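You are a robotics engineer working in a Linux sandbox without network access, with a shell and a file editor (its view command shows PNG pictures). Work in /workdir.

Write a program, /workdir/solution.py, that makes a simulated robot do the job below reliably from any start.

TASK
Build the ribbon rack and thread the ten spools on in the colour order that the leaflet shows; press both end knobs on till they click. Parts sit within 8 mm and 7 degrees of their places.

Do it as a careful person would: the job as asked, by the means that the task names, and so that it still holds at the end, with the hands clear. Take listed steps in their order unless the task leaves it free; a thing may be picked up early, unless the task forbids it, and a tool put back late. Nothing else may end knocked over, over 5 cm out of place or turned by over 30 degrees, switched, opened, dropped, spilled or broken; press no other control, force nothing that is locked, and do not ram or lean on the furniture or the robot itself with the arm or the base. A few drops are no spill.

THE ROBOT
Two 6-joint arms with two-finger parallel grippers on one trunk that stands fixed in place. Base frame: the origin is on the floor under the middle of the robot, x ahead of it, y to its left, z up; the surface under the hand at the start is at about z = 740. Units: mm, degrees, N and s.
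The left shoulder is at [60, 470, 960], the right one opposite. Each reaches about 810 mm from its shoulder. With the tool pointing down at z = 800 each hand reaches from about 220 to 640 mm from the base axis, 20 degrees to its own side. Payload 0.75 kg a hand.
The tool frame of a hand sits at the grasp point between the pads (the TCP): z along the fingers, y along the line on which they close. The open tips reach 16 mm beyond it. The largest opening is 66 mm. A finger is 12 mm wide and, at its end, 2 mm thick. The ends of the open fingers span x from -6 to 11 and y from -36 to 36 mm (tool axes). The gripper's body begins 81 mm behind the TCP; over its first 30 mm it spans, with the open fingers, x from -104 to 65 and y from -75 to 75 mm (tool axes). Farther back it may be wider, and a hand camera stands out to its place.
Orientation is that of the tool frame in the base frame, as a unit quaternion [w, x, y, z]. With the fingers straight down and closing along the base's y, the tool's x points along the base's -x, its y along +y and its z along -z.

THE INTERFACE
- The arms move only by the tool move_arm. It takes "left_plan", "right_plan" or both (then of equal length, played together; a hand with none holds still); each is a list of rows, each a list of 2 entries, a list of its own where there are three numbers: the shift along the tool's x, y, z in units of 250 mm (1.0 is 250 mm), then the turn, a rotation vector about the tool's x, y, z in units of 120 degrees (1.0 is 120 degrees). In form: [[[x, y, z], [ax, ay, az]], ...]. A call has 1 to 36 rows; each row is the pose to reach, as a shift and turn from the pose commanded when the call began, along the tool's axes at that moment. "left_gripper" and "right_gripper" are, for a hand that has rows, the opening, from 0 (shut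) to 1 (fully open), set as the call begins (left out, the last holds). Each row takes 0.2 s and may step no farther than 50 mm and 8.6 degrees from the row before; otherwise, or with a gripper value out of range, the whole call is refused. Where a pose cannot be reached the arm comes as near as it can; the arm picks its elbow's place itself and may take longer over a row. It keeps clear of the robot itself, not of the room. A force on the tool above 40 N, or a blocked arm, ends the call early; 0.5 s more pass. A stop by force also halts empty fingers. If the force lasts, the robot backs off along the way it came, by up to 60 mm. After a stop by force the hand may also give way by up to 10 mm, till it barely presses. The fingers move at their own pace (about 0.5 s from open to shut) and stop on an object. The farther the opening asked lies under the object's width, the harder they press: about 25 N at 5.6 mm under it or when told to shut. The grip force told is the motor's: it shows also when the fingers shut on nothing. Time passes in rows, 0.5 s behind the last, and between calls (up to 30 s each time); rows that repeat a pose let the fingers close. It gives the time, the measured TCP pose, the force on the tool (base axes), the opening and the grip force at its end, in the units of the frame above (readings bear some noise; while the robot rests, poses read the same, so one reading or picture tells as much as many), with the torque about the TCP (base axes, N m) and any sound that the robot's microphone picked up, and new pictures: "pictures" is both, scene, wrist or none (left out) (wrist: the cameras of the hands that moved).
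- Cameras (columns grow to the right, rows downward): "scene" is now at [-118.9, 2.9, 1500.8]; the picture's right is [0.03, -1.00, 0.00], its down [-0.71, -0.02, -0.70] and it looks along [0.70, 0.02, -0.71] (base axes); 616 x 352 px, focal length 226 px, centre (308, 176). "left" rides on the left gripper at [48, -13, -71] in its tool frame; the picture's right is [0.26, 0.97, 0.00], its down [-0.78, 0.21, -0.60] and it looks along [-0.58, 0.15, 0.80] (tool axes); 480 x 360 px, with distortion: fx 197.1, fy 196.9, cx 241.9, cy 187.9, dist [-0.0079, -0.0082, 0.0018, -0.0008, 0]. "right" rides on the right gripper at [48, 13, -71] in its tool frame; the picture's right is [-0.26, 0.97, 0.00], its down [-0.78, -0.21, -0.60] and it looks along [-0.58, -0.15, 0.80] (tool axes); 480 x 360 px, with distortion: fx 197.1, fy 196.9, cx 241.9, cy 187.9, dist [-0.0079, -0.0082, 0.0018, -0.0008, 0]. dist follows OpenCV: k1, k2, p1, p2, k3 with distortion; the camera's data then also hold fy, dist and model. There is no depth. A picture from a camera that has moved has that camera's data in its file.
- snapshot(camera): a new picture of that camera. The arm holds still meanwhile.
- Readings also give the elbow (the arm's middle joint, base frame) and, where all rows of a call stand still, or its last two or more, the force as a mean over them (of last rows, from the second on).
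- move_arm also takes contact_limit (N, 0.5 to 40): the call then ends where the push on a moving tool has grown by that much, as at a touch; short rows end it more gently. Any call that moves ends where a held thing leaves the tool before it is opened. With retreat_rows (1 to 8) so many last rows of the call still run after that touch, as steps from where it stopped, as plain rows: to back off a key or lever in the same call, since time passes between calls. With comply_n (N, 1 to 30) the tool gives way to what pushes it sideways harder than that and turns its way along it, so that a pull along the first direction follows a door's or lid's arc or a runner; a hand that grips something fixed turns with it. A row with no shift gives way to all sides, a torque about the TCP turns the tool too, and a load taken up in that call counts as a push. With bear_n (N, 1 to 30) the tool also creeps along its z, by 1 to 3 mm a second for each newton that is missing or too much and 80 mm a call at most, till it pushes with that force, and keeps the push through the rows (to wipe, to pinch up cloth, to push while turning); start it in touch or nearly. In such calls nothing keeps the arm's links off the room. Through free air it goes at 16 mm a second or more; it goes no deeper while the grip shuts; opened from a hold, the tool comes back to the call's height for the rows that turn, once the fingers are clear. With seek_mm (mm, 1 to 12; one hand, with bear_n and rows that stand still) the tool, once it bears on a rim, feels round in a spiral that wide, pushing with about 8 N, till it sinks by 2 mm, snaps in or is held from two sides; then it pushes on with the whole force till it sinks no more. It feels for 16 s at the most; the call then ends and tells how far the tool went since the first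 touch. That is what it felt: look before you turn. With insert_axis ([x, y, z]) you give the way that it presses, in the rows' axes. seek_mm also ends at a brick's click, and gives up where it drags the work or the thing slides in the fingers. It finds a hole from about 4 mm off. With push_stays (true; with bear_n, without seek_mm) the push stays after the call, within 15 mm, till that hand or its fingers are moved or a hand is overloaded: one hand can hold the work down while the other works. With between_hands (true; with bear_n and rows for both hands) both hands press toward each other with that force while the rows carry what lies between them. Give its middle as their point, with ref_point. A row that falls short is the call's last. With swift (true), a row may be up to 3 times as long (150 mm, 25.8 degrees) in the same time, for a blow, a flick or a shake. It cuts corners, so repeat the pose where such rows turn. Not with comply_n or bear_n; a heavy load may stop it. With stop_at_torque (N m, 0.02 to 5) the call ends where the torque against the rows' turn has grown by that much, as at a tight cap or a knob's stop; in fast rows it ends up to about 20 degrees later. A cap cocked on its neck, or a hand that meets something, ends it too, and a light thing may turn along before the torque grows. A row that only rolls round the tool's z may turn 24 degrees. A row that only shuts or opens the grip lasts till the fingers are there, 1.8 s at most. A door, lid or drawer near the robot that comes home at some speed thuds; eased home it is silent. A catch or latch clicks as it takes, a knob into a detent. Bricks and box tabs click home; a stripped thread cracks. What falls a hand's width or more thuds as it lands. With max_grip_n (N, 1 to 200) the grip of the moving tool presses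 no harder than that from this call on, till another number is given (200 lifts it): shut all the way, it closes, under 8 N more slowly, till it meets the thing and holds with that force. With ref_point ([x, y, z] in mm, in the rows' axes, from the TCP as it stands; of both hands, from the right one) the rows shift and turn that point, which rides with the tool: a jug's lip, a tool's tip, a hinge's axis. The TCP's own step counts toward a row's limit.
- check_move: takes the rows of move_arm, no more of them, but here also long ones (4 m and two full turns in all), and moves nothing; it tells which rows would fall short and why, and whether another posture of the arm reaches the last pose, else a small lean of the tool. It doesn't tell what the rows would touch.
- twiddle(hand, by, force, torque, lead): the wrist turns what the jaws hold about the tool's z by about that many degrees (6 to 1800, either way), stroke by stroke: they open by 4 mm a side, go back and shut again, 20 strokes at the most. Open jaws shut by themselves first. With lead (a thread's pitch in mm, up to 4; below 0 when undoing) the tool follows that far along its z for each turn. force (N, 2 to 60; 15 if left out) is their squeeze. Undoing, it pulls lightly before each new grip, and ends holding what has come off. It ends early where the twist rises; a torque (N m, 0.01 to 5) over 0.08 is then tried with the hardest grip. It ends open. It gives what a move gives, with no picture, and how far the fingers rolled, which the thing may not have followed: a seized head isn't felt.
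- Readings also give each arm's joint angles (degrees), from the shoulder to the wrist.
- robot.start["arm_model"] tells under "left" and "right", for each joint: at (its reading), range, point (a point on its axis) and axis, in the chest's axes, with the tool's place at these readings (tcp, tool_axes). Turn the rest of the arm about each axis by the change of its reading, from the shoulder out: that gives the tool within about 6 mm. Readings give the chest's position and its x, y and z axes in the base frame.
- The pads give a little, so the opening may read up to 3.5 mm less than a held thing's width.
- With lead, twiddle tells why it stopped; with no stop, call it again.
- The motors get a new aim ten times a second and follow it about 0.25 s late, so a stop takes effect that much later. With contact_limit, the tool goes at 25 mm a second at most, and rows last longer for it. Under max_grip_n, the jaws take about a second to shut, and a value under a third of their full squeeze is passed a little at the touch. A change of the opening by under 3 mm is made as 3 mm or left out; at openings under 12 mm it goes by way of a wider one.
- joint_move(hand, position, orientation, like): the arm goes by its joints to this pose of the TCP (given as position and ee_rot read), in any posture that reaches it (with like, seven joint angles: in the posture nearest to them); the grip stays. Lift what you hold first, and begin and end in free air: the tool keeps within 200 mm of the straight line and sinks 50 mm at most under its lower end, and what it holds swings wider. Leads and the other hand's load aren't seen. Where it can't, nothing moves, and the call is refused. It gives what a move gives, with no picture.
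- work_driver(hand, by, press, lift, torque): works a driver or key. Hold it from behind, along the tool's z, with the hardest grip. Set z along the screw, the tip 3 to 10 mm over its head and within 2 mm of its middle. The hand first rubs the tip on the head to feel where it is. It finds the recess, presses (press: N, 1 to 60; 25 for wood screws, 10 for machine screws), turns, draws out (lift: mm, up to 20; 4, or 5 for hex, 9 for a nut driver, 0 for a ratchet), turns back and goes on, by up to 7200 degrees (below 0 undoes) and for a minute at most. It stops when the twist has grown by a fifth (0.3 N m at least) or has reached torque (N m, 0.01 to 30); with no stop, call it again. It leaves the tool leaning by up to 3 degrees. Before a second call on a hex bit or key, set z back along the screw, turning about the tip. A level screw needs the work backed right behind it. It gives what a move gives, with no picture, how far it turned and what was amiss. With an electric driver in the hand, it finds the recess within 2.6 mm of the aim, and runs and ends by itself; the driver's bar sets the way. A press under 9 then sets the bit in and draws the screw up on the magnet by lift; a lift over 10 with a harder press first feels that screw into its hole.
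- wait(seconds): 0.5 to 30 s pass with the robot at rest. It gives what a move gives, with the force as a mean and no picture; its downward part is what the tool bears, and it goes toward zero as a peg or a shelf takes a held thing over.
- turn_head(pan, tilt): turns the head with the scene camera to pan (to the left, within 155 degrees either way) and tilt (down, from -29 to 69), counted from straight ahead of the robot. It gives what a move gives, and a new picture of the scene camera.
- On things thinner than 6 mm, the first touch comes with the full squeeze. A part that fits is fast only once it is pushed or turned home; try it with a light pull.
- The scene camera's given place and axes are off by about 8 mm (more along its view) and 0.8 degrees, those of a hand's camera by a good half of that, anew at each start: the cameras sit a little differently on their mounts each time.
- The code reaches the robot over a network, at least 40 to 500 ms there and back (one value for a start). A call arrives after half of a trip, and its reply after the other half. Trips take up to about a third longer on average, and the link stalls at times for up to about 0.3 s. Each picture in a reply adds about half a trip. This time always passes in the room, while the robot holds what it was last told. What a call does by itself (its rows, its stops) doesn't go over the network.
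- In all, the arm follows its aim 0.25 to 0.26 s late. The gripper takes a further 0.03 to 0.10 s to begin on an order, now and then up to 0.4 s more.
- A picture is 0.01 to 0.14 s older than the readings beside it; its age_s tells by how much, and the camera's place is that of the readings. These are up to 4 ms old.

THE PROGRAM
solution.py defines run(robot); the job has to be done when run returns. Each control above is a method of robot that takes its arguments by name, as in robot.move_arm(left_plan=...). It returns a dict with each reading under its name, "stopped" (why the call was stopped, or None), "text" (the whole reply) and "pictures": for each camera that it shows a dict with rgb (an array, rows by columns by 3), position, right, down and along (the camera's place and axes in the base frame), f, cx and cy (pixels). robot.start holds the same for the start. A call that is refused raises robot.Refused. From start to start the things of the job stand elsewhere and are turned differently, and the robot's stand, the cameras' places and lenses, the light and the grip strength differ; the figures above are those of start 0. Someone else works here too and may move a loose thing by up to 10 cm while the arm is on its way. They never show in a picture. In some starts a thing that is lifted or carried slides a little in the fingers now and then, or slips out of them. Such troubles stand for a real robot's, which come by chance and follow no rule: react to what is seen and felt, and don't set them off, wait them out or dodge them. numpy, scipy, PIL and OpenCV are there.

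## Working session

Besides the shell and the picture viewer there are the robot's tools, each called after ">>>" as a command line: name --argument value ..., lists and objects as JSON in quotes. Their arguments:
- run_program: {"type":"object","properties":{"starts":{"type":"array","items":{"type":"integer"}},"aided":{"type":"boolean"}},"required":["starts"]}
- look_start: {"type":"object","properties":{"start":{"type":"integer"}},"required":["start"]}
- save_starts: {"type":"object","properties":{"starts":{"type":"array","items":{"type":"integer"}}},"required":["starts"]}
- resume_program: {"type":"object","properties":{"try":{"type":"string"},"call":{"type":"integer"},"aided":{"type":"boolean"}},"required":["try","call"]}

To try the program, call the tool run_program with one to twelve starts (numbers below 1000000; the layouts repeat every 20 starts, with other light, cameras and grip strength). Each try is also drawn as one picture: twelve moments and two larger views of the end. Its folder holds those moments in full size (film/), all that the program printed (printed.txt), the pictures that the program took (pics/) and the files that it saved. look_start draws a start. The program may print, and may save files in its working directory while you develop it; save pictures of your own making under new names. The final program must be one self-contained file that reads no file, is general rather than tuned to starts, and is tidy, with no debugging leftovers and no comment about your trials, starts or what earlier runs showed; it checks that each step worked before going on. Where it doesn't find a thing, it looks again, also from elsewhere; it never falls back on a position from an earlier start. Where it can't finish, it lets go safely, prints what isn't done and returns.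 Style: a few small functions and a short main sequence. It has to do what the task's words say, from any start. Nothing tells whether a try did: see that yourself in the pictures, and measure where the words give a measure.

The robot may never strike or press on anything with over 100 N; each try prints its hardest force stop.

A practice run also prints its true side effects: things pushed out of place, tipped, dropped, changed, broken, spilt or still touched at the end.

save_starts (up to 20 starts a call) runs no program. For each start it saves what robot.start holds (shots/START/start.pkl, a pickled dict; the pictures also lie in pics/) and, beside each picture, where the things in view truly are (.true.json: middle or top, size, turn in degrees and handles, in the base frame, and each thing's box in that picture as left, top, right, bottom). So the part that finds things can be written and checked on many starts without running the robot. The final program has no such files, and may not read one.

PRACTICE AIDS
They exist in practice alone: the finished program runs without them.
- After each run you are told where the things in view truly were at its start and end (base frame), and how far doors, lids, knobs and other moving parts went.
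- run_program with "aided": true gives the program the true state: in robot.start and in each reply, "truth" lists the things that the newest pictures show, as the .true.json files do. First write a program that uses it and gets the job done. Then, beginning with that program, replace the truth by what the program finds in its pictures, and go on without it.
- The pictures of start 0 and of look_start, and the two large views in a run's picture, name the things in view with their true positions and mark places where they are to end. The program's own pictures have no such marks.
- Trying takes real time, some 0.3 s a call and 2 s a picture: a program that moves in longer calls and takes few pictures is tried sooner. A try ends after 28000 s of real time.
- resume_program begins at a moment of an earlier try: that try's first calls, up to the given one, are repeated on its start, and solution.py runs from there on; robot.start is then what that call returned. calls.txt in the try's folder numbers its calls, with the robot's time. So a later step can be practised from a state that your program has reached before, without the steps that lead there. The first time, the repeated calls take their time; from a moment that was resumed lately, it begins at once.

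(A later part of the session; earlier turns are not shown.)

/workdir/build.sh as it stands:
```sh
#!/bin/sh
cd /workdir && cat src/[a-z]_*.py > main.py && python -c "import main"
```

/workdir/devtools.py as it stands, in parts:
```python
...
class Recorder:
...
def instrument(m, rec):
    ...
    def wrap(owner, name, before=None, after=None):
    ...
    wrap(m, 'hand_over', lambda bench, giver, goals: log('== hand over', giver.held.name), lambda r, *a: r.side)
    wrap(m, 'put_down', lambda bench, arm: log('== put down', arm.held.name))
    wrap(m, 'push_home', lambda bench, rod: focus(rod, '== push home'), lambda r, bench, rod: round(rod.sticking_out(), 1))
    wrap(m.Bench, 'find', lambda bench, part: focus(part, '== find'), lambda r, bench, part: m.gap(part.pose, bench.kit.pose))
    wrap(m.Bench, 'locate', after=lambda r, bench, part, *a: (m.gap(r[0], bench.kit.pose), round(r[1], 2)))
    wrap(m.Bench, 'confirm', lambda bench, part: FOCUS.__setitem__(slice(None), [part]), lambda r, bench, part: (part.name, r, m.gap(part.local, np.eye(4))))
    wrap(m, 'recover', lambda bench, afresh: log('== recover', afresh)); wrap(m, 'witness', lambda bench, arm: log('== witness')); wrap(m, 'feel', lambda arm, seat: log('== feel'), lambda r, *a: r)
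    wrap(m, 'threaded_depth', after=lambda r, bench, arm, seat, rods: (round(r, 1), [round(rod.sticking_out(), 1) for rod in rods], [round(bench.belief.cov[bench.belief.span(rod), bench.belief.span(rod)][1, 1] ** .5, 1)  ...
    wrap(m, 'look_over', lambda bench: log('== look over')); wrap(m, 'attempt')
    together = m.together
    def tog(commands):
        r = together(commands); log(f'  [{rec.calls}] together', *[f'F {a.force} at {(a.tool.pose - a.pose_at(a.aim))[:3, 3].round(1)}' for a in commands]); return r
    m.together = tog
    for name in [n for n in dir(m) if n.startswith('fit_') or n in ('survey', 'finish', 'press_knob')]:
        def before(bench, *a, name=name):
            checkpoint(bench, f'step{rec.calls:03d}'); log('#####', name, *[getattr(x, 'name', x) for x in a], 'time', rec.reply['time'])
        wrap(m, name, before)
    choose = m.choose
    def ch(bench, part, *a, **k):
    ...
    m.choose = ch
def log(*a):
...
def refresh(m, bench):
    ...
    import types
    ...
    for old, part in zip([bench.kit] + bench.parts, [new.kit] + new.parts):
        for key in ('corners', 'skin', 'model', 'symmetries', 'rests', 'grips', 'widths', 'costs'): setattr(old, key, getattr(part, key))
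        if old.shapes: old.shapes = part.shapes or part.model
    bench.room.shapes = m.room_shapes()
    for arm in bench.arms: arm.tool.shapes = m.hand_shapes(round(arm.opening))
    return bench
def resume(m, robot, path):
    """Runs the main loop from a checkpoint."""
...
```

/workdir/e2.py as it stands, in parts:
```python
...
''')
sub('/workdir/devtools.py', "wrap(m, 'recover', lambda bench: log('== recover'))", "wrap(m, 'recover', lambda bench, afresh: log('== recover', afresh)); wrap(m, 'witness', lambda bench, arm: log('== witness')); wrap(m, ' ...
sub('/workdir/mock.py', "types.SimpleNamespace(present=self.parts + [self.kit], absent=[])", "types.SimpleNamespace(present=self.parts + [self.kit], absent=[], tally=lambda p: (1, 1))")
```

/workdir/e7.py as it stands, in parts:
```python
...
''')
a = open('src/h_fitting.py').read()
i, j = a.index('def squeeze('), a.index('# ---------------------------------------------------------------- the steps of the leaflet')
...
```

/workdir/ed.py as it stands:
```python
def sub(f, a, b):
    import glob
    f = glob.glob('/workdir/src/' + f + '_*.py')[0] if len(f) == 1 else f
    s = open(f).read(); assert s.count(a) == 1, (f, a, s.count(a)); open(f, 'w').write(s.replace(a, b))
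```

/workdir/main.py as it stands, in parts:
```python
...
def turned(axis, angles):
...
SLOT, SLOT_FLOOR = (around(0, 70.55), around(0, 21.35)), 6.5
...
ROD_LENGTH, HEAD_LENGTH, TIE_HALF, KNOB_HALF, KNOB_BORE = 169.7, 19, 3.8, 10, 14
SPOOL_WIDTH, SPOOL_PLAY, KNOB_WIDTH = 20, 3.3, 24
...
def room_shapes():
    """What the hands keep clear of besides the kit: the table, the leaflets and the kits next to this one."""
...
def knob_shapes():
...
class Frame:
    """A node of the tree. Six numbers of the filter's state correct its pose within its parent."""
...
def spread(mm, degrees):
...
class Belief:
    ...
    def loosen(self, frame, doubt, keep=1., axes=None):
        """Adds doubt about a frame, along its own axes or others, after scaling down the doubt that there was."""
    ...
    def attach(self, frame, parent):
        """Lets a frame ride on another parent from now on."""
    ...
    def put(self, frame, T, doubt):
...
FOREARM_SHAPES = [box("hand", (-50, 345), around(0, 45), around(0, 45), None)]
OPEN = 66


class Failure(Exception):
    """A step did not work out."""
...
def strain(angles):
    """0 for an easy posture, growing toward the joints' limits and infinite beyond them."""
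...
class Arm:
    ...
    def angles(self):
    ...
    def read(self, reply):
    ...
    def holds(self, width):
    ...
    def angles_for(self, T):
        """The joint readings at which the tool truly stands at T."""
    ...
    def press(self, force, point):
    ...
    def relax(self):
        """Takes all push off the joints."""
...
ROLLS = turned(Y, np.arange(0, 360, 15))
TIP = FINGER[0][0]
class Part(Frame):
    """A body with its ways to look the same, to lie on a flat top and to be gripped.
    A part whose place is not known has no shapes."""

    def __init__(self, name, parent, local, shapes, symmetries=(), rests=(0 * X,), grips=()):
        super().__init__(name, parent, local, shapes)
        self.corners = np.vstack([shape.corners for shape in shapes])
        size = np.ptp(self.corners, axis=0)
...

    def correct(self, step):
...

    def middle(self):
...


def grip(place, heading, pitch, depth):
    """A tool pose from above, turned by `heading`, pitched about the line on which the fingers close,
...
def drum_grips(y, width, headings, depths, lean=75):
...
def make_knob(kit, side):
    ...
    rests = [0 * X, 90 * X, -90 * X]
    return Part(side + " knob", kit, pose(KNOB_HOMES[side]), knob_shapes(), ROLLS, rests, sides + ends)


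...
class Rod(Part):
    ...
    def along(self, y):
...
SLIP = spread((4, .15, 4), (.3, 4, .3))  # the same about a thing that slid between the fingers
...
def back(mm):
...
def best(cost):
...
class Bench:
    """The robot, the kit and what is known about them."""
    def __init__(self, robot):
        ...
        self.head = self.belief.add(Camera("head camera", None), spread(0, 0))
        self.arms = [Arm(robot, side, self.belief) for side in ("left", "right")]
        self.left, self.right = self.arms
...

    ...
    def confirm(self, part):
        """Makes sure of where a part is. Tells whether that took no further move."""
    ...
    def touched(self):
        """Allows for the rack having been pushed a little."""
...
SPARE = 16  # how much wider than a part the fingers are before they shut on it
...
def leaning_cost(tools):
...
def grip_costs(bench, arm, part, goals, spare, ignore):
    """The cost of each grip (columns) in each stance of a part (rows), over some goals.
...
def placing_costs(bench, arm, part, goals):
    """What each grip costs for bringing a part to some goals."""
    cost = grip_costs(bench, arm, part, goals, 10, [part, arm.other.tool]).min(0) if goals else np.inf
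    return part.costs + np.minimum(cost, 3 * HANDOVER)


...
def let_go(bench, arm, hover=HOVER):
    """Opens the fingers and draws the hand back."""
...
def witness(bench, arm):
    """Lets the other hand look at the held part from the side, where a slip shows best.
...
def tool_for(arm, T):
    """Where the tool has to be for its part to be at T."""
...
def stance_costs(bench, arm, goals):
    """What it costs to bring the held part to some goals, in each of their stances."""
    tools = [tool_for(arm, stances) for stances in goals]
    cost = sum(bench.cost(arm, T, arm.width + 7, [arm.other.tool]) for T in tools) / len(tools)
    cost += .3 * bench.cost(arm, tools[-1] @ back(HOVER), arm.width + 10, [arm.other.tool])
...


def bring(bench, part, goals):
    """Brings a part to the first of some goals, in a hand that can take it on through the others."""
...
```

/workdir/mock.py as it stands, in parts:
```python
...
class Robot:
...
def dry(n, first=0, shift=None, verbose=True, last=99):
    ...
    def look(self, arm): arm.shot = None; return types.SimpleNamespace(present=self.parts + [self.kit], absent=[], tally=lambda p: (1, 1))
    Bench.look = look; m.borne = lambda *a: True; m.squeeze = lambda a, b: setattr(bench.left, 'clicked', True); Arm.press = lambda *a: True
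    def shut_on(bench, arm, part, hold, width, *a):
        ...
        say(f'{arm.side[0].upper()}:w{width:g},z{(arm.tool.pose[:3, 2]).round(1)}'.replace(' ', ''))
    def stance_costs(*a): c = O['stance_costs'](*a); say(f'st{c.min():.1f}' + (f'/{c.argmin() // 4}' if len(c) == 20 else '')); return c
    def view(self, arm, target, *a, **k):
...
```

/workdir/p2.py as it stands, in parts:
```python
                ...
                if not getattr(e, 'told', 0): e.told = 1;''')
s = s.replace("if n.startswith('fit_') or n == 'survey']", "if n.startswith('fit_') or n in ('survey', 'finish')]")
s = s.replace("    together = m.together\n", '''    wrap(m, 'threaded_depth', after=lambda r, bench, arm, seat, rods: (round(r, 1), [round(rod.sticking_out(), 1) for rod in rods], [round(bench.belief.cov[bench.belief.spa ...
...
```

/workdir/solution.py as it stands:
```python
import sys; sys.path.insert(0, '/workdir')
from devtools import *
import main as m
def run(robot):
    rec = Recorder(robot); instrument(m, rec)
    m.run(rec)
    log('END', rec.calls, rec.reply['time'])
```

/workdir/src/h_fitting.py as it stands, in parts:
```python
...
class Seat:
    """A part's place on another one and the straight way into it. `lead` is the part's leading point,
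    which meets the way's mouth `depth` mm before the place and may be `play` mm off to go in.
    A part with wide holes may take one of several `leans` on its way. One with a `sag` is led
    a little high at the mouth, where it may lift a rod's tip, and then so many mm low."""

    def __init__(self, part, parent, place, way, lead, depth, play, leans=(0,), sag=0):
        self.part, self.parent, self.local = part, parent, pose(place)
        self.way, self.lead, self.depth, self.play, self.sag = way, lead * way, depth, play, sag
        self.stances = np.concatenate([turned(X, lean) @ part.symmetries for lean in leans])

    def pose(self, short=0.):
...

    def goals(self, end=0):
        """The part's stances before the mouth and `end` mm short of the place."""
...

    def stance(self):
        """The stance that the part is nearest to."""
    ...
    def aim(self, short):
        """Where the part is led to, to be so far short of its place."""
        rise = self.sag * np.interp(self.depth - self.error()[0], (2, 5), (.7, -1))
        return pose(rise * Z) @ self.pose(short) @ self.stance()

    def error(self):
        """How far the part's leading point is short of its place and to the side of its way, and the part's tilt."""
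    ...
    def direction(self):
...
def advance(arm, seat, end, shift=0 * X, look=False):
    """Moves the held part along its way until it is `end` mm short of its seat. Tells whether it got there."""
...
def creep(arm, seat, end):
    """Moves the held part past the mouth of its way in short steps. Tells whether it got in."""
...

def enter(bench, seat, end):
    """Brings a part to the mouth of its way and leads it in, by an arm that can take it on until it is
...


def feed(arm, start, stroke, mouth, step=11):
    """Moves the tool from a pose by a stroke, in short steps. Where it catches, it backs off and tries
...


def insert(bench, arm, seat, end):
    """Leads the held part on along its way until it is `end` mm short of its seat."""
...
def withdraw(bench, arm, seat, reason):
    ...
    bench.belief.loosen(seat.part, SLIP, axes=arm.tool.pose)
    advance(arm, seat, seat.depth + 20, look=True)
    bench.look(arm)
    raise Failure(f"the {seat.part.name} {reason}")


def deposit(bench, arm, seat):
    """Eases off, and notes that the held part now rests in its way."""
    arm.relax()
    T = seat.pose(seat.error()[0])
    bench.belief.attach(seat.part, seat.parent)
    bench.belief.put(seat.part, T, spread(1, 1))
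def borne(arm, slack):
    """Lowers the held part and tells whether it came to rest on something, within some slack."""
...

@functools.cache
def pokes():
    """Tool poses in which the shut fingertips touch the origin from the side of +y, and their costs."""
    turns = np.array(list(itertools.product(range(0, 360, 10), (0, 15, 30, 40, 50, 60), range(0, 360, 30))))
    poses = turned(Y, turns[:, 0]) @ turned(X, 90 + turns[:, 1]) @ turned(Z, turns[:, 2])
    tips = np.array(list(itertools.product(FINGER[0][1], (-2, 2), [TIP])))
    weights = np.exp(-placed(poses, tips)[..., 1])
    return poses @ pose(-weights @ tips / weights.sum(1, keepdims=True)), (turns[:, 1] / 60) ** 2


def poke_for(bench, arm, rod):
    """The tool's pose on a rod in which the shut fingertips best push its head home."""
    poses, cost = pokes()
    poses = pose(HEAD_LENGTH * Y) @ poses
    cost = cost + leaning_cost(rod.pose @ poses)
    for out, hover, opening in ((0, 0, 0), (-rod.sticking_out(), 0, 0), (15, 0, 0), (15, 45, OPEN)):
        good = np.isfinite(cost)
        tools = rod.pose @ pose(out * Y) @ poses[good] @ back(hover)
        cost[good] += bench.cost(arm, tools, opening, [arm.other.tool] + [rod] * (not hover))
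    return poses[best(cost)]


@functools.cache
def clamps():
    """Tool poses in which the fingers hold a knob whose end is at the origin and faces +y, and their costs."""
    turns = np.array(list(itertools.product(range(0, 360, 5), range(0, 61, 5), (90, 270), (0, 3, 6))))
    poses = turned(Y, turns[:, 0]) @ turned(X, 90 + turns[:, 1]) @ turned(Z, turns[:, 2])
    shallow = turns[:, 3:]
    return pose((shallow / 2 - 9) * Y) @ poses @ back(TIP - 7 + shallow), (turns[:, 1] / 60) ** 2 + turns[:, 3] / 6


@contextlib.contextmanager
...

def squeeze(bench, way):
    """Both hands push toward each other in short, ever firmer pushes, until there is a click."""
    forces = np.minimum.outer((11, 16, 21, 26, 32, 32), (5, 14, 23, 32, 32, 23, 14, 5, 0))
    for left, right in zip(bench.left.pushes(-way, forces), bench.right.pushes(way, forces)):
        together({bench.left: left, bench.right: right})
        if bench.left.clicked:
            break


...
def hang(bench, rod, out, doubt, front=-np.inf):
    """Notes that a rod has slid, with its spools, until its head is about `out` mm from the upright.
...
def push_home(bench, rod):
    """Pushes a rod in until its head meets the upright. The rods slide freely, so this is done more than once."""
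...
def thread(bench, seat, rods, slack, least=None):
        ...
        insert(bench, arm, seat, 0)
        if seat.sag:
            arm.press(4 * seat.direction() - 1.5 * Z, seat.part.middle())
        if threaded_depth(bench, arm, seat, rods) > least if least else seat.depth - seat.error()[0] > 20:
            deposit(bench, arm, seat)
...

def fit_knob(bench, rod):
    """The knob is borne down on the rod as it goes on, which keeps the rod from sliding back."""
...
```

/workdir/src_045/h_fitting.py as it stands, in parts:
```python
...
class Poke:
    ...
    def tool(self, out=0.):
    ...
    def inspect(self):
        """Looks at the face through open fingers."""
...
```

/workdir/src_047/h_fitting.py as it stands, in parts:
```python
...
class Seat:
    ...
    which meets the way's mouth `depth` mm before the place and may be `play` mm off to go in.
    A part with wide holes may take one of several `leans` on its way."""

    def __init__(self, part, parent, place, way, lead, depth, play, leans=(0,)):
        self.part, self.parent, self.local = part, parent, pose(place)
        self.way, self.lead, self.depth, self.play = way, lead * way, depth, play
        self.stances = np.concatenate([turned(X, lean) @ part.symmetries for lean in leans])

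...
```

```bash
cd /workdir; cp -r src src_048b; cat > p5.py <<'EOF'
from ed import sub
sub('h', '''    A part with wide holes may take one of several `leans` on its way. One with a `sag` is led
    a little high at the mouth, where it may lift a rod's tip, and then so many mm low."""

    def __init__(self, part, parent, place, way, lead, depth, play, leans=(0,), sag=0):
        self.part, self.parent, self.local = part, parent, pose(place)
        self.way, self.lead, self.depth, self.play, self.sag = way, lead * way, depth, play, sag
''', '''    A part with wide holes may take one of several `leans` on its way."""

    def __init__(self, part, parent, place, way, lead, depth, play, leans=(0,)):
        self.part, self.parent, self.local = part, parent, pose(place)
        self.way, self.lead, self.depth, self.play = way, lead * way, depth, play
''')
sub('h', '''        rise = self.sag * np.interp(self.depth - self.error()[0], (2, 5), (.7, -1))
        return pose(rise * Z) @ self.pose(short) @ self.stance()
''', '''        return self.pose(short) @ self.stance()
''')
s = open('src/h_fitting.py').read()
a, b = s.index('def enter('), s.index('def feed(')
s = s[:a] + '''def lead_in(bench, arm, seat):
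    """Aims the held part at the mouth of its way and leads it in a little. Tells whether it is in."""
    deep = min(12, .6 * seat.depth)
    for clear in (13, 8):
        advance(arm, seat, seat.depth + clear, look=True)
        bench.look(arm)
    entered = creep(arm, seat, seat.depth - deep)
    bench.touched()
    if entered:
        bench.belief.loosen(seat.part, SLIP / 4, axes=arm.tool.pose)
        bench.look(arm)
    return entered and seat.error()[0] < seat.depth - deep / 2


def back_out(bench, arm, seat):
    advance(arm, seat, seat.depth + 25, look=True)
    bench.look(arm)


def enter(bench, seat, end):
    """Leads a part into its way, by an arm that can take it on until it is `end` mm short of its seat.
    After a miss it backs out and aims anew. Returns the arm."""
    for _ in range(3):
        arm = bring(bench, seat.part, seat.goals(end))
        if seat.part is bench.upright:  # it hides the slot from the hand that holds it
            witness(bench, arm)
        if lead_in(bench, arm, seat):
            return arm
        back_out(bench, arm, seat)
        witness(bench, arm)
    raise Failure(f"the {seat.part.name} does not go in")


''' + s[b:]
a, b = s.index('@functools.cache\ndef clamps('), s.index('def squeeze(')
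s = s[:a] + '''@functools.cache
def clamps():
    """Tool poses on a rod in which the fingers hold its head, and their costs."""
    turns = np.array(list(itertools.product(range(0, 360, 10), range(0, 61, 5), (90, 270))))
    poses = turned(Y, turns[:, 0]) @ turned(X, 90 + turns[:, 1]) @ turned(Z, turns[:, 2])
    return pose((HEAD_LENGTH - 9) * Y) @ poses @ back(TIP - 7), (turns[:, 1] / 60) ** 2


@contextlib.contextmanager
def backed(bench, rod):
    """For a while, the left hand holds a rod by its head and keeps that against the upright."""
    arm, hover, (holds, cost) = bench.left, 40, clamps()
    for mm, opening in ((0, KNOB_WIDTH + SPARE), (hover, OPEN)):
        cost = cost + bench.cost(arm, rod.pose @ holds @ back(mm), opening, [arm.other.tool])
    hold = holds[best(cost + leaning_cost(rod.pose @ holds))]
    inspect(bench, arm, rod, hold @ back(hover))
    shut_on(bench, arm, rod, hold, KNOB_WIDTH)
    try:
        arm.press(-4 * rod.pose[:3, 1], rod.along(HEAD_LENGTH))
        hang(bench, rod, 0, 1)
        bench.belief.loosen(rod.hole, spread(0, (.3, 0, .3)))
        bench.touched()
        yield
    finally:
        arm.relax()
        hang(bench, rod, 1, 2)
        let_go(bench, arm, hover)
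        bench.look(arm)


''' + s[b:]
a = s.index('def fit_knob(')
s = s[:a] + '''def press_on(bench, rod):
    """One hand backs the rod while the other leads the knob on. Then both press, and the knob is held
    until it has clicked. It is led a little high, since a rod's tip gives way upward only."""
    depth = KNOB_BORE + 1
    seat = Seat(rod.knob, rod, (0, depth - KNOB_HALF - ROD_LENGTH, .7), Y, KNOB_HALF, depth, 3.5)
    for _ in range(3):
        arm = bring(bench, rod.knob, seat.goals())
        with backed(bench, rod):
            arm.clicked = False
            if lead_in(bench, arm, seat) and borne(arm, 1.5):
                insert(bench, arm, seat, 0)
                squeeze(bench, seat.direction())
            if arm.clicked:
                deposit(bench, arm, seat, 0)
                return let_go(bench, arm)
            bench.belief.loosen(rod.knob, SLIP / 2, axes=arm.tool.pose)
            back_out(bench, arm, seat)
        witness(bench, arm)
    raise Failure(f"the {rod.knob.name} does not click on")


def fit_knob(bench, rod):
    if rod.knob.parent is not rod:
        push_home(bench, rod)
        press_on(bench, rod)
    bench.confirm(rod.knob)
'''
open('src/h_fitting.py', 'w').write(s)
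sub('h', '''    advance(arm, seat, seat.depth + 20, look=True)
    bench.look(arm)
    raise Failure(f"the {seat.part.name} {reason}")''', '''    back_out(bench, arm, seat)
    raise Failure(f"the {seat.part.name} {reason}")''')
sub('h', '''def deposit(bench, arm, seat):
    """Eases off, and notes that the held part now rests in its way."""
    arm.relax()
    T = seat.pose(seat.error()[0])
''', '''def deposit(bench, arm, seat, short=None):
    """Eases off, and notes that the held part now rests in its way, where it is or so far short of its seat."""
    arm.relax()
    T = seat.pose(seat.error()[0] if short is None else short)
''')
sub('h', '''        if seat.sag:
            arm.press(4 * seat.direction() - 1.5 * Z, seat.part.middle())
''', '')
sub('h', '''        if bench.left.clicked:
            break
''', '''        if bench.right.clicked:
            break
    hang(bench, rod, 1, 2)
    bench.touched()
''')
sub('h', '''def squeeze(bench, way):
    """Both hands push toward each other in short, ever firmer pushes, until there is a click."""
''', '''def squeeze(bench, rod):
    """Both hands push toward each other along a rod in short, ever firmer pushes, until there is a click."""
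    way = rod.pose[:3, 1]
''')
sub('h', 'squeeze(bench, seat.direction())', 'squeeze(bench, rod)')
sub('g', '''    cost = grip_costs(bench, arm, part, goals, 10, [part, arm.other.tool]).min(0) if goals else np.inf
''', '''    able = goals and arm.side in part.placers
    cost = grip_costs(bench, arm, part, goals, 10, [part, arm.other.tool]).min(0) if able else np.inf
''')
sub('g', '''    tools = [tool_for(arm, stances) for stances in goals]
    cost = sum(''', '''    if arm.side not in arm.held.placers:
        return np.full(len(goals[0]), np.inf)
    tools = [tool_for(arm, stances) for stances in goals]
    cost = sum(''')
sub('e', '''    A part whose place is not known has no shapes."""

    def __init__(self, name, parent, local, shapes, symmetries=(), rests=(0 * X,), grips=()):
        super().__init__(name, parent, local, shapes)
''', '''    A part whose place is not known has no shapes. Its `placers` are the hands that may fit it."""

    def __init__(self, name, parent, local, shapes, symmetries=(), rests=(0 * X,), grips=(), placers=SIDES):
        super().__init__(name, parent, local, shapes)
        self.placers = placers
''')
sub('e', 'ROLLS, rests, sides + ends)', 'ROLLS, rests, sides + ends, ["right"])')
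sub('d', 'OPEN = 66\n', 'SIDES = "left", "right"\nOPEN = 66\n')
sub('f', 'for side in ("left", "right")]', 'for side in SIDES]')
sub('mock.py', "m.squeeze = lambda a, b: setattr(bench.left, 'clicked', True)", "m.squeeze = lambda a, b: setattr(bench.right, 'clicked', True)")
sub('mock.py', "    def stance_costs(*a)", """    def squeeze(bench, rod):
        a = bench.right; a.clicked = True; say(f'sqR z{a.tool.pose[:3, 2].round(1)} x{a.tool.pose[:3, 0].round(1)} at{inv(a.held.local)[:3, 3].round()} strain{strain(a.angles):.1f} q{a.angles.round()}')
    m.squeeze = squeeze
    def stance_costs(*a)""")
sub('devtools.py', "'grips', 'widths', 'costs')", "'grips', 'widths', 'costs', 'placers')")
sub('devtools.py', "    bench.room.shapes = m.room_shapes()\n", "    bench.room.shapes = m.room_shapes(); bench.rails = m.Frame('rails', bench.kit, shapes=bench.kit.shapes[1:])\n    for arm in bench.arms: arm.__dict__.setdefault('adrift', False)\n")
sub('devtools.py', "('survey', 'finish', 'press_knob')", "('survey', 'finish')")
sub('devtools.py', "    wrap(m, 'look_over',", "    wrap(m, 'lead_in', after=lambda r, bench, arm, seat: (arm.side, r, np.round(seat.error(), 1)))\n    wrap(m, 'look_over',")
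EOF
python p5.py && ./build.sh; (OMP_NUM_THREADS=1 NOISE=0.7 timeout 560 python mock.py 0,1,2,3,5,7 14 > m1.txt 2>&1 &) ; OMP_NUM_THREADS=1 NOISE=0.7 timeout 560 python mock.py 6,9,10,12,14,15 14 > m2.txt 2>&1; sleep 15; grep -v 'last check' m1.txt m2.txt -h | cut -c1-420
```

```text
0 far knob L:w20,z[-0.30.-1.] stinf R:w24,z[0.1.-0.1] st0.3 clampL z[-0.  -0.6 -0.8] at[ 0. 15.  7.] strain0.0 q[38. 84.] sqR z[ 0.3  0.3 -0.9] x[-0.1  1.   0.3] at[ -0.  -7. -14.] strain0.1 q[ 47.  58.  41.  -0.  59. 135.] (14s)
0 near knob L:w20,z[-0.30.-1.] stinf R:w24,z[0.30.9-0.3] st0.3 clampL z[ 0.  -0.6 -0.8] at[ 0. 15.  7.] strain0.0 q[ 26. 106.] sqR z[ 0.   0.3 -1. ] x[ 0.  -1.  -0.3] at[ -0.  -3. -11.] strain0.0 q[ 49.  52.  52.  12.  64. -45.] (16s)
0 calls 82
1 far knob R:w24,z[-0.0.5-0.9] st0.1 clampL z[ 0.  -0.6 -0.8] at[ 0. 15.  7.] strain0.0 q[46. 69.] sqR z[ 0.   0.5 -0.9] x[-0.  -0.9 -0.5] at[  1. -10.  13.] strain0.0 q[ 30.  46.  68.  34.  54. -76.] (4s)
1 near knob L:w20,z[-0.30.-1.] stinf R:w24,z[0.31.-0.1] st0.1 clampL z[ 0.  -0.6 -0.8] at[ 0. 15.  7.] strain0.0 q[34. 93.] sqR z[-0.   0.3 -1. ] x[-0.  -1.  -0.3] at[ -4.  -6. -11.] strain0.0 q[ 41.  37.  79.  14.  55. -56.] (13s)
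1 calls 90
2 far knob L:w20,z[-0.30.-1.] stinf R:w24,z[-0.21.0.] st0.6 clampL z[ 0.  -0.6 -0.8] at[ 0. 15.  7.] strain0.0 q[36. 88.] sqR z[ 0.5  0.3 -0.8] x[-0.1  1.   0.2] at[ -3.  -6. -13.] strain0.3 q[ 53.  63.  36. -17.  51. 146.] (10s)
2 near knob L:w20,z[-0.30.-1.] stinf R:w24,z[0.31.-0.1] st0.1 clampL z[-0.  -0.6 -0.8] at[ 0. 15.  7.] strain0.0 q[ 24. 111.] sqR z[ 0.2  0.3 -0.9] x[ 0.1 -1.  -0.3] at[ -2.  -6. -10.] strain0.0 q[ 56.  55.  47.  -3.  57. -35.] (11s)
2 calls 82
3 far knob L:w20,z[-0.30.-1.] stinf R:w24,z[0.30.9-0.3] st0.4 clampL z[ 0.  -0.6 -0.8] at[ 0. 15.  7.] strain0.0 q[42. 78.] sqR z[ 0.2  0.3 -0.9] x[ 0.1 -1.  -0.3] at[  0.  -3. -11.] strain0.0 q[ 42.  50.  57.   4.  52. -51.] (10s)
3 near knob L:w20,z[-0.30.-1.] stinf R:w24,z[0.30.9-0.3] st0.4 clampL z[ 0.  -0.6 -0.8] at[ 0. 15.  7.] strain0.0 q[ 30. 101.] sqR z[-0.   0.3 -1. ] x[-0.  -1.  -0.3] at[  1.  -3. -11.] strain0.0 q[ 45.  44.  68.  14.  58. -50.] (13s)
3 calls 98
5 far knob L:w24,z[0.-0.-1.] stinf R:w20,z[-0.11.0.] stinf L:w24,z[0.-1.-0.2] stinf FAILURE no hand reaches there press_on bring
7 far knob L:w20,z[-0.30.-1.] stinf R:w24,z[-0.21.-0.2] st0.7 clampL z[ 0.  -0.6 -0.8] at[ 0. 15.  7.] strain0.0 q[35. 91.] sqR z[ 0.4  0.5 -0.7] x[ 0.2 -0.9 -0.5] at[ -0. -10. -13.] strain0.8 q[ 52.  66.  33.  -2.  38. -44.] (9s)
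7 near knob L:w20,z[-0.30.-1.] stinf R:w24,z[0.31.-0.1] st0.6 clampL z[ 0.  -0.6 -0.8] at[ 0. 15.  7.] strain0.0 q[ 23. 114.] sqR z[ 0.7  0.3 -0.7] x[ 0.2 -1.  -0.2] at[ -4.  -3. -10.] strain0.0 q[ 67.  60.  49. -48.  45.  -1.] (10s)
7 calls 82
6 far knob L:w24,z[0.-0.-1.] stinf R:w20,z[-0.11.-0.1] stinf L:w24,z[0.-1.-0.2] stinf FAILURE no hand reaches there press_on bring
9 far knob L:w20,z[-0.30.-1.] stinf R:w24,z[0.30.9-0.3] st1.1 clampL z[ 0.2 -0.5 -0.9] at[-1. 14.  8.] strain0.0 q[52. 57.] sqR z[ 0.4  0.5 -0.8] x[-0.2  0.9  0.5] at[ -5. -10. -12.] strain1.5 q[ 38.  69.  27.  12.  45. 116.] (9s)
9 near knob L:w20,z[-0.30.-1.] stinf R:w24,z[0.21.-0.1] st0.4 clampL z[-0.  -0.6 -0.8] at[ 0. 15.  7.] strain0.0 q[41. 80.] sqR z[ 0.5  0.3 -0.8] x[ 0.1 -1.  -0.2] at[ -2.  -3. -11.] strain0.0 q[ 49.  54.  55. -18.  40. -35.] (15s)
9 calls 84
10 far knob L:w20,z[-0.30.-1.] stinf R:w24,z[0.31.-0.1] st0.3 clampL z[ 0.  -0.6 -0.8] at[ 0. 15.  7.] strain0.0 q[47. 67.] sqR z[ 0.5  0.3 -0.8] x[ 0.1 -1.  -0.2] at[ -4.  -6. -13.] strain0.1 q[ 46.  61.  40. -13.  48. -42.] (11s)
10 near knob L:w20,z[-0.30.-1.] stinf R:w24,z[0.31.-0.1] st0.1 clampL z[ 0.  -0.6 -0.8] at[ 0. 15.  7.] strain0.0 q[33. 94.] sqR z[ 0.2  0.3 -0.9] x[ 0.  -1.  -0.3] at[ -4.  -7. -12.] strain0.0 q[ 48.  52.  53.   2.  54. -44.] (13s)
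10 calls 84
12 far knob L:w20,z[-0.30.-1.] stinf R:w24,z[0.31.-0.1] st0.2 clampL z[ 0.  -0.6 -0.8] at[ 0. 15.  7.] strain0.0 q[51. 60.] sqR z[ 0.5  0.3 -0.8] x[ 0.1 -1.  -0.2] at[ -4.  -6. -10.] strain0.0 q[ 43.  52.  58. -11.  39. -45.] (12s)
12 near knob L:w20,z[-0.30.-1.] stinf R:w24,z[0.30.9-0.3] st0.4 clampL z[ 0.  -0.6 -0.8] at[ 0. 15.  7.] strain0.0 q[36. 88.] sqR z[ 0.2  0.3 -0.9] x[ 0.1 -1.  -0.3] at[ -0.  -3. -11.] strain0.0 q[ 46.  45.  67.   1.  48. -47.] (14s)
12 calls 99
14 far knob L:w20,z[-0.30.-1.] stinf R:w24,z[-0.40.8-0.4] st0.5 clampL z[ 0.1 -0.6 -0.8] at[-1. 15.  7.] strain0.0 q[56. 50.] sqR z[ 0.5  0.3 -0.8] x[-0.1  1.   0.2] at[  3.  -7. -13.] strain0.2 q[ 39.  61.  38.  -7.  47. 128.] (8s)
14 near knob L:w20,z[-0.30.-1.] stinf R:w24,z[0.21.-0.2] st0.4 clampL z[ 0.  -0.6 -0.8] at[ 0. 15.  7.] strain0.0 q[44. 73.] sqR z[ 0.3  0.3 -0.9] x[ 0.1 -1.  -0.3] at[ -1.  -3. -11.] strain0.0 q[ 42.  52.  53.   1.  53. -51.] (21s)
14 calls 99
15 far knob L:w20,z[-0.30.-1.] stinf R:w24,z[0.30.9-0.3] st0.9 clampL z[-0.  -0.6 -0.8] at[ 0. 15.  7.] strain0.0 q[35. 91.] sqR z[ 0.4  0.5 -0.7] x[-0.3  0.9  0.5] at[ -4. -10. -12.] strain1.1 q[ 52.  67.  30.  -0.  41. 134.] (8s)
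15 near knob L:w20,z[-0.30.-1.] stinf R:w24,z[0.30.9-0.3] st0.3 clampL z[ 0.  -0.6 -0.8] at[ 0. 15.  7.] strain0.0 q[ 23. 114.] sqR z[ 0.2  0.5 -0.8] x[-0.1  0.9  0.5] at[ -3. -10. -11.] strain0.0 q[ 55.  56.  50.  10.  41. 136.] (9s)
15 calls 83
```

```bash
cd /workdir; cat > t77.py <<'EOF'
from devtools import *
import types, main as m
from main import *
import mock
robot = mock.Robot(5); b = Bench(robot)
b.belief.put(b.kit, pose((525.25, 257.85, 749)), spread(0, 0))
b.belief.attach(b.upright, b.base); b.upright.local = pose(SLOT_FLOOR * Z); b.upright.shapes = b.upright.model
rod = b.rods[0]; rod.local = pose(21 * Y); hang(b, rod, 0, 0)
depth = KNOB_BORE + 1
seat = Seat(rod.knob, rod, (0, depth - KNOB_HALF - ROD_LENGTH, .7), Y, KNOB_HALF, depth, 3.5)
print(seat.pose()[:3, 3], KNOB_HALF, KNOB_BORE)
for end in (0, 5, 15):
  for y, d in ((0, 4), (-3, 2), (-5, 2), (-6, 1)):
    row = []
    for pitch in (30, 37, 45, 52, 60, 67, 75):
        g = np.array([grip(y * Y, h, s * pitch, d) for h in (90, -90) for s in (1, -1)])
        T = seat.pose(end) @ ROLLS[:, None] @ g
        q = b.right.angles_for(T).reshape(-1, 6); ok = (q[:, 2] > 22) & (q[:, 4] > 12) & (abs(q[:, 3]) < 160)& (abs(q[:, 5]) < 165)
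        if ok.any(): k = np.where(ok, q[:, 1], 999).argmin(); row.append(f'{pitch}:{q[k,1]:.1f}/{q[k,2]:.0f}/{q[k,4]:.0f}')
    print(end, y, d, *row)
EOF
python t77.py; grep -h 'shut_on.*right.*far knob' runs/04[78]_start?00[56]/log.txt; for r in runs/04[78]_start?00[56]; do grep -B1 'shut_on.*right.*far knob' $r/log.txt | head -3; done
```

```text
[568.25 114.15 823.39] 10 14
0 0 4 30:71.6/35/20 37:71.4/45/21 45:69.7/36/15 52:70.3/37/17 60:71.9/42/21 67:76.4/35/29
0 -3 2 30:69.7/38/20 37:69.5/33/21 45:68.0/39/14 52:67.8/48/13 60:70.6/45/22 67:74.8/38/30 75:84.5/24/38
0 -5 2 30:69.1/40/19 37:68.8/35/20 45:67.5/40/14 52:67.4/49/13 60:70.2/46/22 67:74.4/39/30 75:83.4/23/38
0 -6 1 30:68.5/41/19 37:68.1/36/20 45:66.9/42/13 52:66.9/50/13 60:69.7/47/23 67:73.8/41/31 75:82.3/26/39
5 0 4 30:69.9/38/19 37:69.7/33/21 45:68.2/39/14 52:68.0/48/13 60:70.8/45/22 67:75.1/38/30 75:84.9/23/38
5 -3 2 30:68.3/42/19 37:67.9/37/19 45:66.7/42/13 52:66.8/50/14 60:69.6/47/23 67:73.7/41/31 75:82.0/26/39
5 -5 2 30:67.7/43/18 37:67.2/38/19 45:66.2/43/13 52:66.5/51/14 60:69.2/48/23 67:73.2/42/31 75:81.2/28/39
5 -6 1 30:67.1/44/18 37:66.6/39/18 45:65.6/44/12 52:66.0/52/14 60:68.8/49/24 67:72.7/43/31 75:80.4/30/40
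15 0 4 30:67.1/44/18 37:66.6/40/18 45:65.7/44/12 52:66.1/52/15 60:68.9/49/24 67:72.8/43/32 75:80.4/30/40
15 -3 2 30:65.7/47/17 37:65.0/43/16 45:70.5/29/33 52:65.1/54/15 60:67.8/51/25 67:71.6/45/32 75:78.6/33/41
15 -5 2 30:65.2/48/17 37:64.5/44/16 45:69.7/31/32 52:64.7/55/16 60:67.5/52/25 67:71.2/46/33 75:78.1/35/41
15 -6 1 30:64.7/49/17 37:64.0/45/15 45:68.9/33/31 52:64.3/56/16 60:67.0/53/25 67:70.8/47/33 75:77.5/36/41
  [604-608] shut_on ('right', 'far knob', 22.9, array([ 0.37,  0.84, -0.39]))
  [503-507] shut_on ('right', 'far knob', 22.8, array([ 0.37,  0.84, -0.39]))
  [537-547] shut_on ('right', 'far knob', 22.4, array([ 0.38,  0.82, -0.44]))
  [509-516] shut_on ('right', 'far knob', 22.5, array([ 0.37,  0.84, -0.41]))
  [501-507] shut_on ('right', 'far knob', 20.1, array([-0.58,  0.8 , -0.14]))
  [594-599] shut_on ('right', 'far knob', 22.8, array([ 0.37,  0.84, -0.4 ]))
   [607] r n1 miss [ 0.6 -0.7 -0.3] q [42. 69. 42. 84. 21. 45.] F [-9.3 -9.6  7.6] open 39.4
  [604-608] shut_on ('right', 'far knob', 22.9, array([ 0.37,  0.84, -0.39]))
   [506] r n1 miss [0.6 0.2 0.4] q [42. 69. 42. 82. 21. 46.] F [-8.8 -7.8  6.9] open 39.9
  [503-507] shut_on ('right', 'far knob', 22.8, array([ 0.37,  0.84, -0.39]))
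--
   [515] r n1 miss [-2.1  0.8 -0.1] q [  42.   69.   42.   80.   21. -132.] F [-0.3 -1.7  3.2] open 39.9
  [509-516] shut_on ('right', 'far knob', 22.5, array([ 0.37,  0.84, -0.41]))
   [506] r n1 miss [-0.5 -0.  -1.2] q [  33.   32.  100.   85.   86. -110.] F [ 6.2  4.5 -5. ] open 36.0
  [501-507] shut_on ('right', 'far knob', 20.1, array([-0.58,  0.8 , -0.14]))
--
```

```bash
cd /workdir; cat > p5.py <<'EOF'
from ed import sub
sub('e', '''def drum_grips(y, width, headings, depths, lean=75):
    return [(grip(y * Y, heading, pitch, depth), width, (pitch / lean) ** 2 + (max(depths) - depth) / 10)
            for heading in headings for pitch in range(-lean, lean + 1, 15) for depth in depths]
''', '''def drum_grips(y, width, headings, depths, lean=75):
    return [(grip(y * Y, heading, pitch, depth), width, (pitch / lean) ** 2 + (max(depths) - depth) / 10)
            for heading in headings for pitch in range(-lean, lean + 1, 15) for depth in depths]
''')
sub('e', '''    sides = [side for y in (0, -3) for side in drum_grips(y, KNOB_WIDTH, (90, -90), (2, 4))]
''', '''    """Its grips include some by its very end, for a hand at the limit of its reach."""
    sides = [side for y in (0, -3) for side in drum_grips(y, KNOB_WIDTH, (90, -90), (2, 4))]
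    sides += [(grip(y * Y, sign * 90, sign * pitch, 1), KNOB_WIDTH, -y / 4)
              for y in (-3.5, -5.5) for sign in (1, -1) for pitch in (50, 55)]
''')
sub('e', "knob_shapes(), ROLLS, rests,", "knob_shapes(), turned(Y, np.arange(0, 360, 6)), rests,")
sub('h', "arm = bring(bench, rod.knob, seat.goals())", "arm = bring(bench, rod.knob, seat.goals(4))")
sub('h', """                insert(bench, arm, seat, 0)
                squeeze""", """                insert(bench, arm, seat, 4)
                squeeze""")
EOF
python p5.py && ./build.sh; python - <<'EOF'
from main import *
for s in (1,-1): print(grip(-3*Y, s*90, s*50, 1)[:3,2])
EOF
(OMP_NUM_THREADS=1 NOISE=0.7 timeout 560 python mock.py 5,5:53:104,5:56:108 14 14 > m1.txt 2>&1 &) ; OMP_NUM_THREADS=1 NOISE=0.7 timeout 560 python mock.py 6,7,9 14 14 > m2.txt 2>&1; sleep 15; grep -v 'last check' m1.txt m2.txt -h | cut -c1-420
```

```text
[-1.70096036e-16 -7.66044443e-01 -6.42787610e-01]
[ 1.70096036e-16 -7.66044443e-01 -6.42787610e-01]
5 far knob L:w20,z[-0.30.-1.] stinf R:w24,z[-0.11.-0.2] st2.2 clampL z[-0.  -0.6 -0.8] at[ 0. 15.  7.] strain0.0 q[43. 75.] sqR z[ 0.7  0.5 -0.4] x[ 0.4 -0.9 -0.3] at[ -1.  -7. -12.] strain1.4 q[ 53.  69.  41. -70.  18.   4.] (8s)
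6 far knob L:w20,z[-0.30.-1.] stinf R:w24,z[-0.11.-0.2] st2.0 clampL z[-0.  -0.6 -0.8] at[ 0. 15.  7.] strain0.0 q[43. 75.] sqR z[ 0.7  0.5 -0.5] x[ 0.4 -0.9 -0.3] at[ -1. -10. -11.] strain1.4 q[ 52.  69.  38. -46.  20. -16.] (9s)
6 calls 38
7 far knob L:w20,z[-0.30.-1.] stinf R:w24,z[-0.21.-0.3] st0.5 clampL z[-0.  -0.6 -0.8] at[ 0. 15.  7.] strain0.0 q[35. 91.] sqR z[ 0.4  0.5 -0.7] x[-0.3  0.9  0.4] at[ -4.  -9. -12.] strain0.4 q[ 52.  64.  37.  -3.  36. 135.] (16s)
7 calls 38
9 far knob L:w20,z[-0.30.-1.] stinf R:w24,z[-0.20.9-0.3] st0.7 clampL z[ 0.2 -0.5 -0.9] at[-1. 14.  8.] strain0.0 q[52. 57.] sqR z[ 0.5  0.5 -0.7] x[-0.3  0.9  0.4] at[  0.  -6. -10.] strain0.2 q[ 39.  62.  43.   9.  29. 114.] (18s)
9 calls 38
```

```bash
cd /workdir; sed -i 's/sign \* 90, sign \* pitch, 1)/sign * 90, -sign * pitch, 1)/' src/e_parts.py; ./build.sh; sleep 20; OMP_NUM_THREADS=1 NOISE=0.7 timeout 560 python mock.py 5,5:53:104,5:56:108 14 14 > m1.txt 2>&1 & OMP_NUM_THREADS=1 NOISE=0.7 timeout 560 python mock.py 6,6:47:96,6:53:104 14 14 > m2.txt 2>&1; wait; grep -v 'last check' m1.txt m2.txt -h | cut -c1-420
```

```text
5 far knob L:w20,z[-0.30.-1.] stinf R:w24,z[0.1.-0.2] stinf L:w24,z[0.1-0.9-0.5] stinf FAILURE no hand reaches there press_on bring
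shift [53, 104]
5 far knob L:w20,z[-0.30.-1.] stinf R:w24,z[-0.10.9-0.5] st2.2 clampL z[ 0.  -0.6 -0.8] at[ 0. 15.  7.] strain0.0 q[43. 74.] sqR z[ 0.4  0.8 -0.5] x[-0.5  0.6  0.6] at[ -1. -15.  -9.] strain1.6 q[45. 69. 39. 54. 17. 69.] (20s)
5 calls 38
shift [56, 108]
5 far knob L:w20,z[-0.30.-1.] stinf R:w24,z[-0.20.8-0.5] st2.5 clampL z[ 0.  -0.6 -0.8] at[ 0. 15.  7.] strain0.0 q[44. 73.] sqR z[ 0.5  0.8 -0.4] x[-0.6  0.6  0.5] at[ -1. -17. -12.] strain1.8 q[45. 69. 40. 60. 14. 61.] (16s)
5 calls 37
6 far knob L:w20,z[-0.30.-1.] stinf R:w24,z[0.1.-0.2] stinf L:w24,z[0.1-0.9-0.5] stinf FAILURE no hand reaches there press_on bring
shift [47, 96]
6 far knob L:w20,z[-0.30.-1.] stinf R:w24,z[-0.20.9-0.4] st1.7 clampL z[ 0.  -0.6 -0.8] at[ 0. 15.  7.] strain0.0 q[42. 76.] sqR z[ 0.4  0.7 -0.6] x[-0.4  0.7  0.6] at[ -1. -10. -10.] strain1.2 q[45. 68. 36. 33. 24. 95.] (33s)
6 calls 38
shift [53, 104]
6 far knob L:w20,z[-0.30.-1.] stinf R:w24,z[-0.10.9-0.5] st2.3 clampL z[ 0.  -0.6 -0.8] at[ 0. 15.  7.] strain0.0 q[43. 74.] sqR z[ 0.4  0.8 -0.3] x[-0.7  0.6  0.5] at[  0. -16.  -8.] strain1.5 q[ 44.  69.  45. 103.  17.  13.] (15s)
6 calls 37
```

```bash
cd /workdir; cat > p5.py <<'EOF'
from ed import sub
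sub('d', '''    return np.where(room.min(-1) < 0, np.inf, (np.maximum(1 - room / (10, 10, 27, 30, 22, 24), 0) ** 2).sum(-1))
''', '''    cost = np.maximum(1 - room / (10, 10, 27, 30, 22, 24), 0) ** 2 + 2 * np.maximum(1 - room / 2.5, 0) ** 2
    return np.where(room.min(-1) < 0, np.inf, cost.sum(-1))
''')
sub('e', "KNOB_WIDTH, -y / 4)", "KNOB_WIDTH, .5 - y / 10)")
EOF
python p5.py; ./build.sh; OMP_NUM_THREADS=1 NOISE=0.7 timeout 560 python mock.py 5,5,5,5:53:104,5:56:108 14 14 > m1.txt 2>&1 & OMP_NUM_THREADS=1 NOISE=1 timeout 560 python mock.py 6,6,6:47:96,6:53:104,7 14 14 > m2.txt 2>&1; wait; grep -v 'last check\|calls' m1.txt m2.txt -h | sed 's/clampL.*sqR/sqR/' | cut -c1-420
```

```text
5 far knob L:w20,z[-0.30.-1.] stinf R:w24,z[0.30.9-0.2] st2.3 sqR z[ 0.7  0.5 -0.4] x[ 0.4 -0.9 -0.3] at[ -4. -10. -12.] strain1.5 q[ 53.  68.  42. -68.  18.   3.] (24s)
5 far knob L:w20,z[-0.30.-1.] stinf R:w24,z[-0.11.-0.2] st2.8 sqR z[ 0.7  0.5 -0.5] x[ 0.4 -0.9 -0.3] at[ -2. -10. -12.] strain2.2 q[ 53.  69.  39. -59.  21.  -5.] (22s)
5 far knob L:w20,z[-0.30.-1.] stinf R:w24,z[-0.11.-0.2] st2.6 sqR z[ 0.8  0.5 -0.4] x[ 0.4 -0.9 -0.3] at[ -0. -10. -12.] strain1.9 q[ 53.  68.  42. -70.  19.   4.] (22s)
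shift [53, 104]
5 far knob L:w20,z[-0.30.-1.] stinf R:w24,z[-0.30.8-0.5] st2.5 sqR z[ 0.5  0.8 -0.3] x[-0.7  0.6  0.5] at[ -1. -18.  -9.] strain1.6 q[ 44.  68.  47. 110.  16.   3.] (18s)
shift [56, 108]
5 far knob L:w20,z[-0.30.-1.] stinf R:w24,z[-0.10.9-0.5] st3.4 sqR z[ 0.5  0.8 -0.4] x[-0.6  0.6  0.5] at[ -2. -17. -10.] strain2.9 q[45. 69. 40. 60. 14. 61.] (15s)
6 far knob L:w20,z[-0.30.-1.] stinf R:w24,z[-0.11.-0.2] st2.4 sqR z[ 0.7  0.5 -0.4] x[ 0.4 -0.9 -0.3] at[ -1. -10. -13.] strain1.6 q[ 53.  68.  42. -68.  19.   2.] (23s)
6 far knob L:w20,z[-0.30.-1.] stinf R:w24,z[-0.11.-0.2] st2.3 sqR z[ 0.8  0.5 -0.4] x[ 0.4 -0.9 -0.2] at[ -0. -10. -13.] strain1.5 q[ 53.  68.  43. -79.  18.  13.] (21s)
shift [47, 96]
6 far knob L:w20,z[-0.30.-1.] stinf R:w24,z[0.70.7-0.3] st2.0 sqR z[ 0.8  0.5 -0.3] x[-0.5  0.9  0.2] at[  2. -10. -11.] strain1.1 q[  54.   67.   47.  -97.   20. -152.] (32s)
shift [53, 104]
6 far knob L:w20,z[-0.30.-1.] stinf R:w24,z[-0.10.8-0.6] st2.5 sqR z[ 0.5  0.8 -0.3] x[-0.6  0.6  0.5] at[ -1. -18.  -9.] strain1.6 q[ 44.  68.  46. 100.  15.  17.] (18s)
7 far knob L:w20,z[-0.30.-1.] stinf R:w24,z[-0.21.-0.2] st0.8 sqR z[ 0.5  0.5 -0.7] x[-0.3  0.9  0.4] at[-1. -6. -8.] strain0.3 q[ 53.  64.  40. -11.  31. 140.] (25s)
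```

```bash
cd /workdir; for r in 3001 3005 3006 3018; do echo $r; grep -B1 '^##### fit_knob' runs/048_start$r/log.txt | head -2; done; cat > res.py <<'EOF'
import sys; sys.path.insert(0, '/workdir')
from devtools import *
import main as m
def run(robot):
    rec, bench = resume(m, robot, open('/workdir/mode.txt').read().strip())
    m.run(rec)
    log('END', rec.calls, rec.reply['time'])
EOF
```

```text
3001
## checkpoint step474 call 474
##### fit_knob far rod time 1067.7
3005
## checkpoint step479 call 479
##### fit_knob far rod time 940.4
3006
## checkpoint step452 call 452
##### fit_knob far rod time 931.3
3018
## checkpoint step447 call 447
##### fit_knob far rod time 883.8
```

```bash
cd /workdir; echo 048_start3006/ck_step452.pkl > mode.txt; cp res.py solution.py
```

```text
(no output)
```

>>> resume_program --try "048_start3006" --call 452

```text
start 3006: the program ran to its end; ended at 1481 s after 208 calls; force stops 3, the hardest at 40 N; side effects: none; picture: runs/049_start3006/film.png
truly, at the start (base frame, mm): white upright middle [530.0, 351.0, 797.0], turned -90.0 degrees; headed rod middle [392.0, 204.0, 767.0], turned 0.0 degrees; blue ribbon spool middle [521.0, -5.0, 772.0], turned 0.0 degrees; purple ribbon spool middle [438.0, -61.0, 772.0], turned 0.0 degrees; pink ribbon spool middle [604.0, -5.0, 772.0], turned 0.0 degrees; grey ribbon spool middle [438.0, 51.0, 772.0], turned 0.0 degrees; black ribbon spool middle [355.0, -5.0, 772.0], turned 0.0 degrees; headed rod middle [336.0, 204.0, 767.0], turned 0.0 degrees; red ribbon spool middle [604.0, -61.0, 772.0], turned 0.0 degrees; orange ribbon spool middle [355.0, 51.0, 772.0], turned 0.0 degrees; yellow ribbon spool middle [521.0, -61.0, 772.0], turned 0.0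 degrees; green ribbon spool middle [355.0, -61.0, 772.0], turned 0.0 degrees; teal ribbon spool middle [438.0, -5.0, 772.0], turned 0.0 degrees; white tie bar middle [590.0, 435.0, 765.0], turned 124.0 degrees; brown end knob middle [375.0, 430.0, 761.0], turned 0.0 degrees; brown end knob middle [375.0, 367.0, 761.0], turned 0.0 degrees
truly, at the end (base frame, mm): white upright middle [525.0, 252.0, 805.0], turned -89.0 degrees; blue ribbon spool middle [568.0, 218.0, 821.0], turned 9.0 degrees; purple ribbon spool middle [568.0, 198.0, 820.0], turned 9.0 degrees; pink ribbon spool middle [568.0, 178.0, 819.0], turned 174.0 degrees; grey ribbon spool middle [569.0, 158.0, 819.0], turned 9.0 degrees; black ribbon spool middle [570.0, 138.0, 818.0], turned 5.0 degrees; headed rod middle [482.0, 198.0, 823.0], turned 12.0 degrees; red ribbon spool middle [482.0, 216.0, 821.0], turned 4.0 degrees; orange ribbon spool middle [482.0, 196.0, 820.0], turned 172.0 degrees; yellow ribbon spool middle [482.0, 176.0, 819.0], turned 3.0 degrees; green ribbon spool middle [483.0, 156.0, 819.0], turned 8.0 degrees; teal ribbon spool middle [483.0, 136.0, 818.0], turned 8.0 degrees; white tie bar middle [526.0, 122.0, 819.0], turned 91.0 degrees; brown end knob middle [483.0, 107.0, 820.0], turned -178.0 degrees; brown end knob middle [570.0, 108.0, 820.0], turned -175.0 degrees; large thumb nut middle [360.0, 540.0, 757.0], turned -90.0 degrees
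REFUSED move_arm row 2 steps farther than a row can; nothing moved
Trouble: the robot refused a move: row 2 steps farther than a row can; nothing moved.
The rack is built.
```

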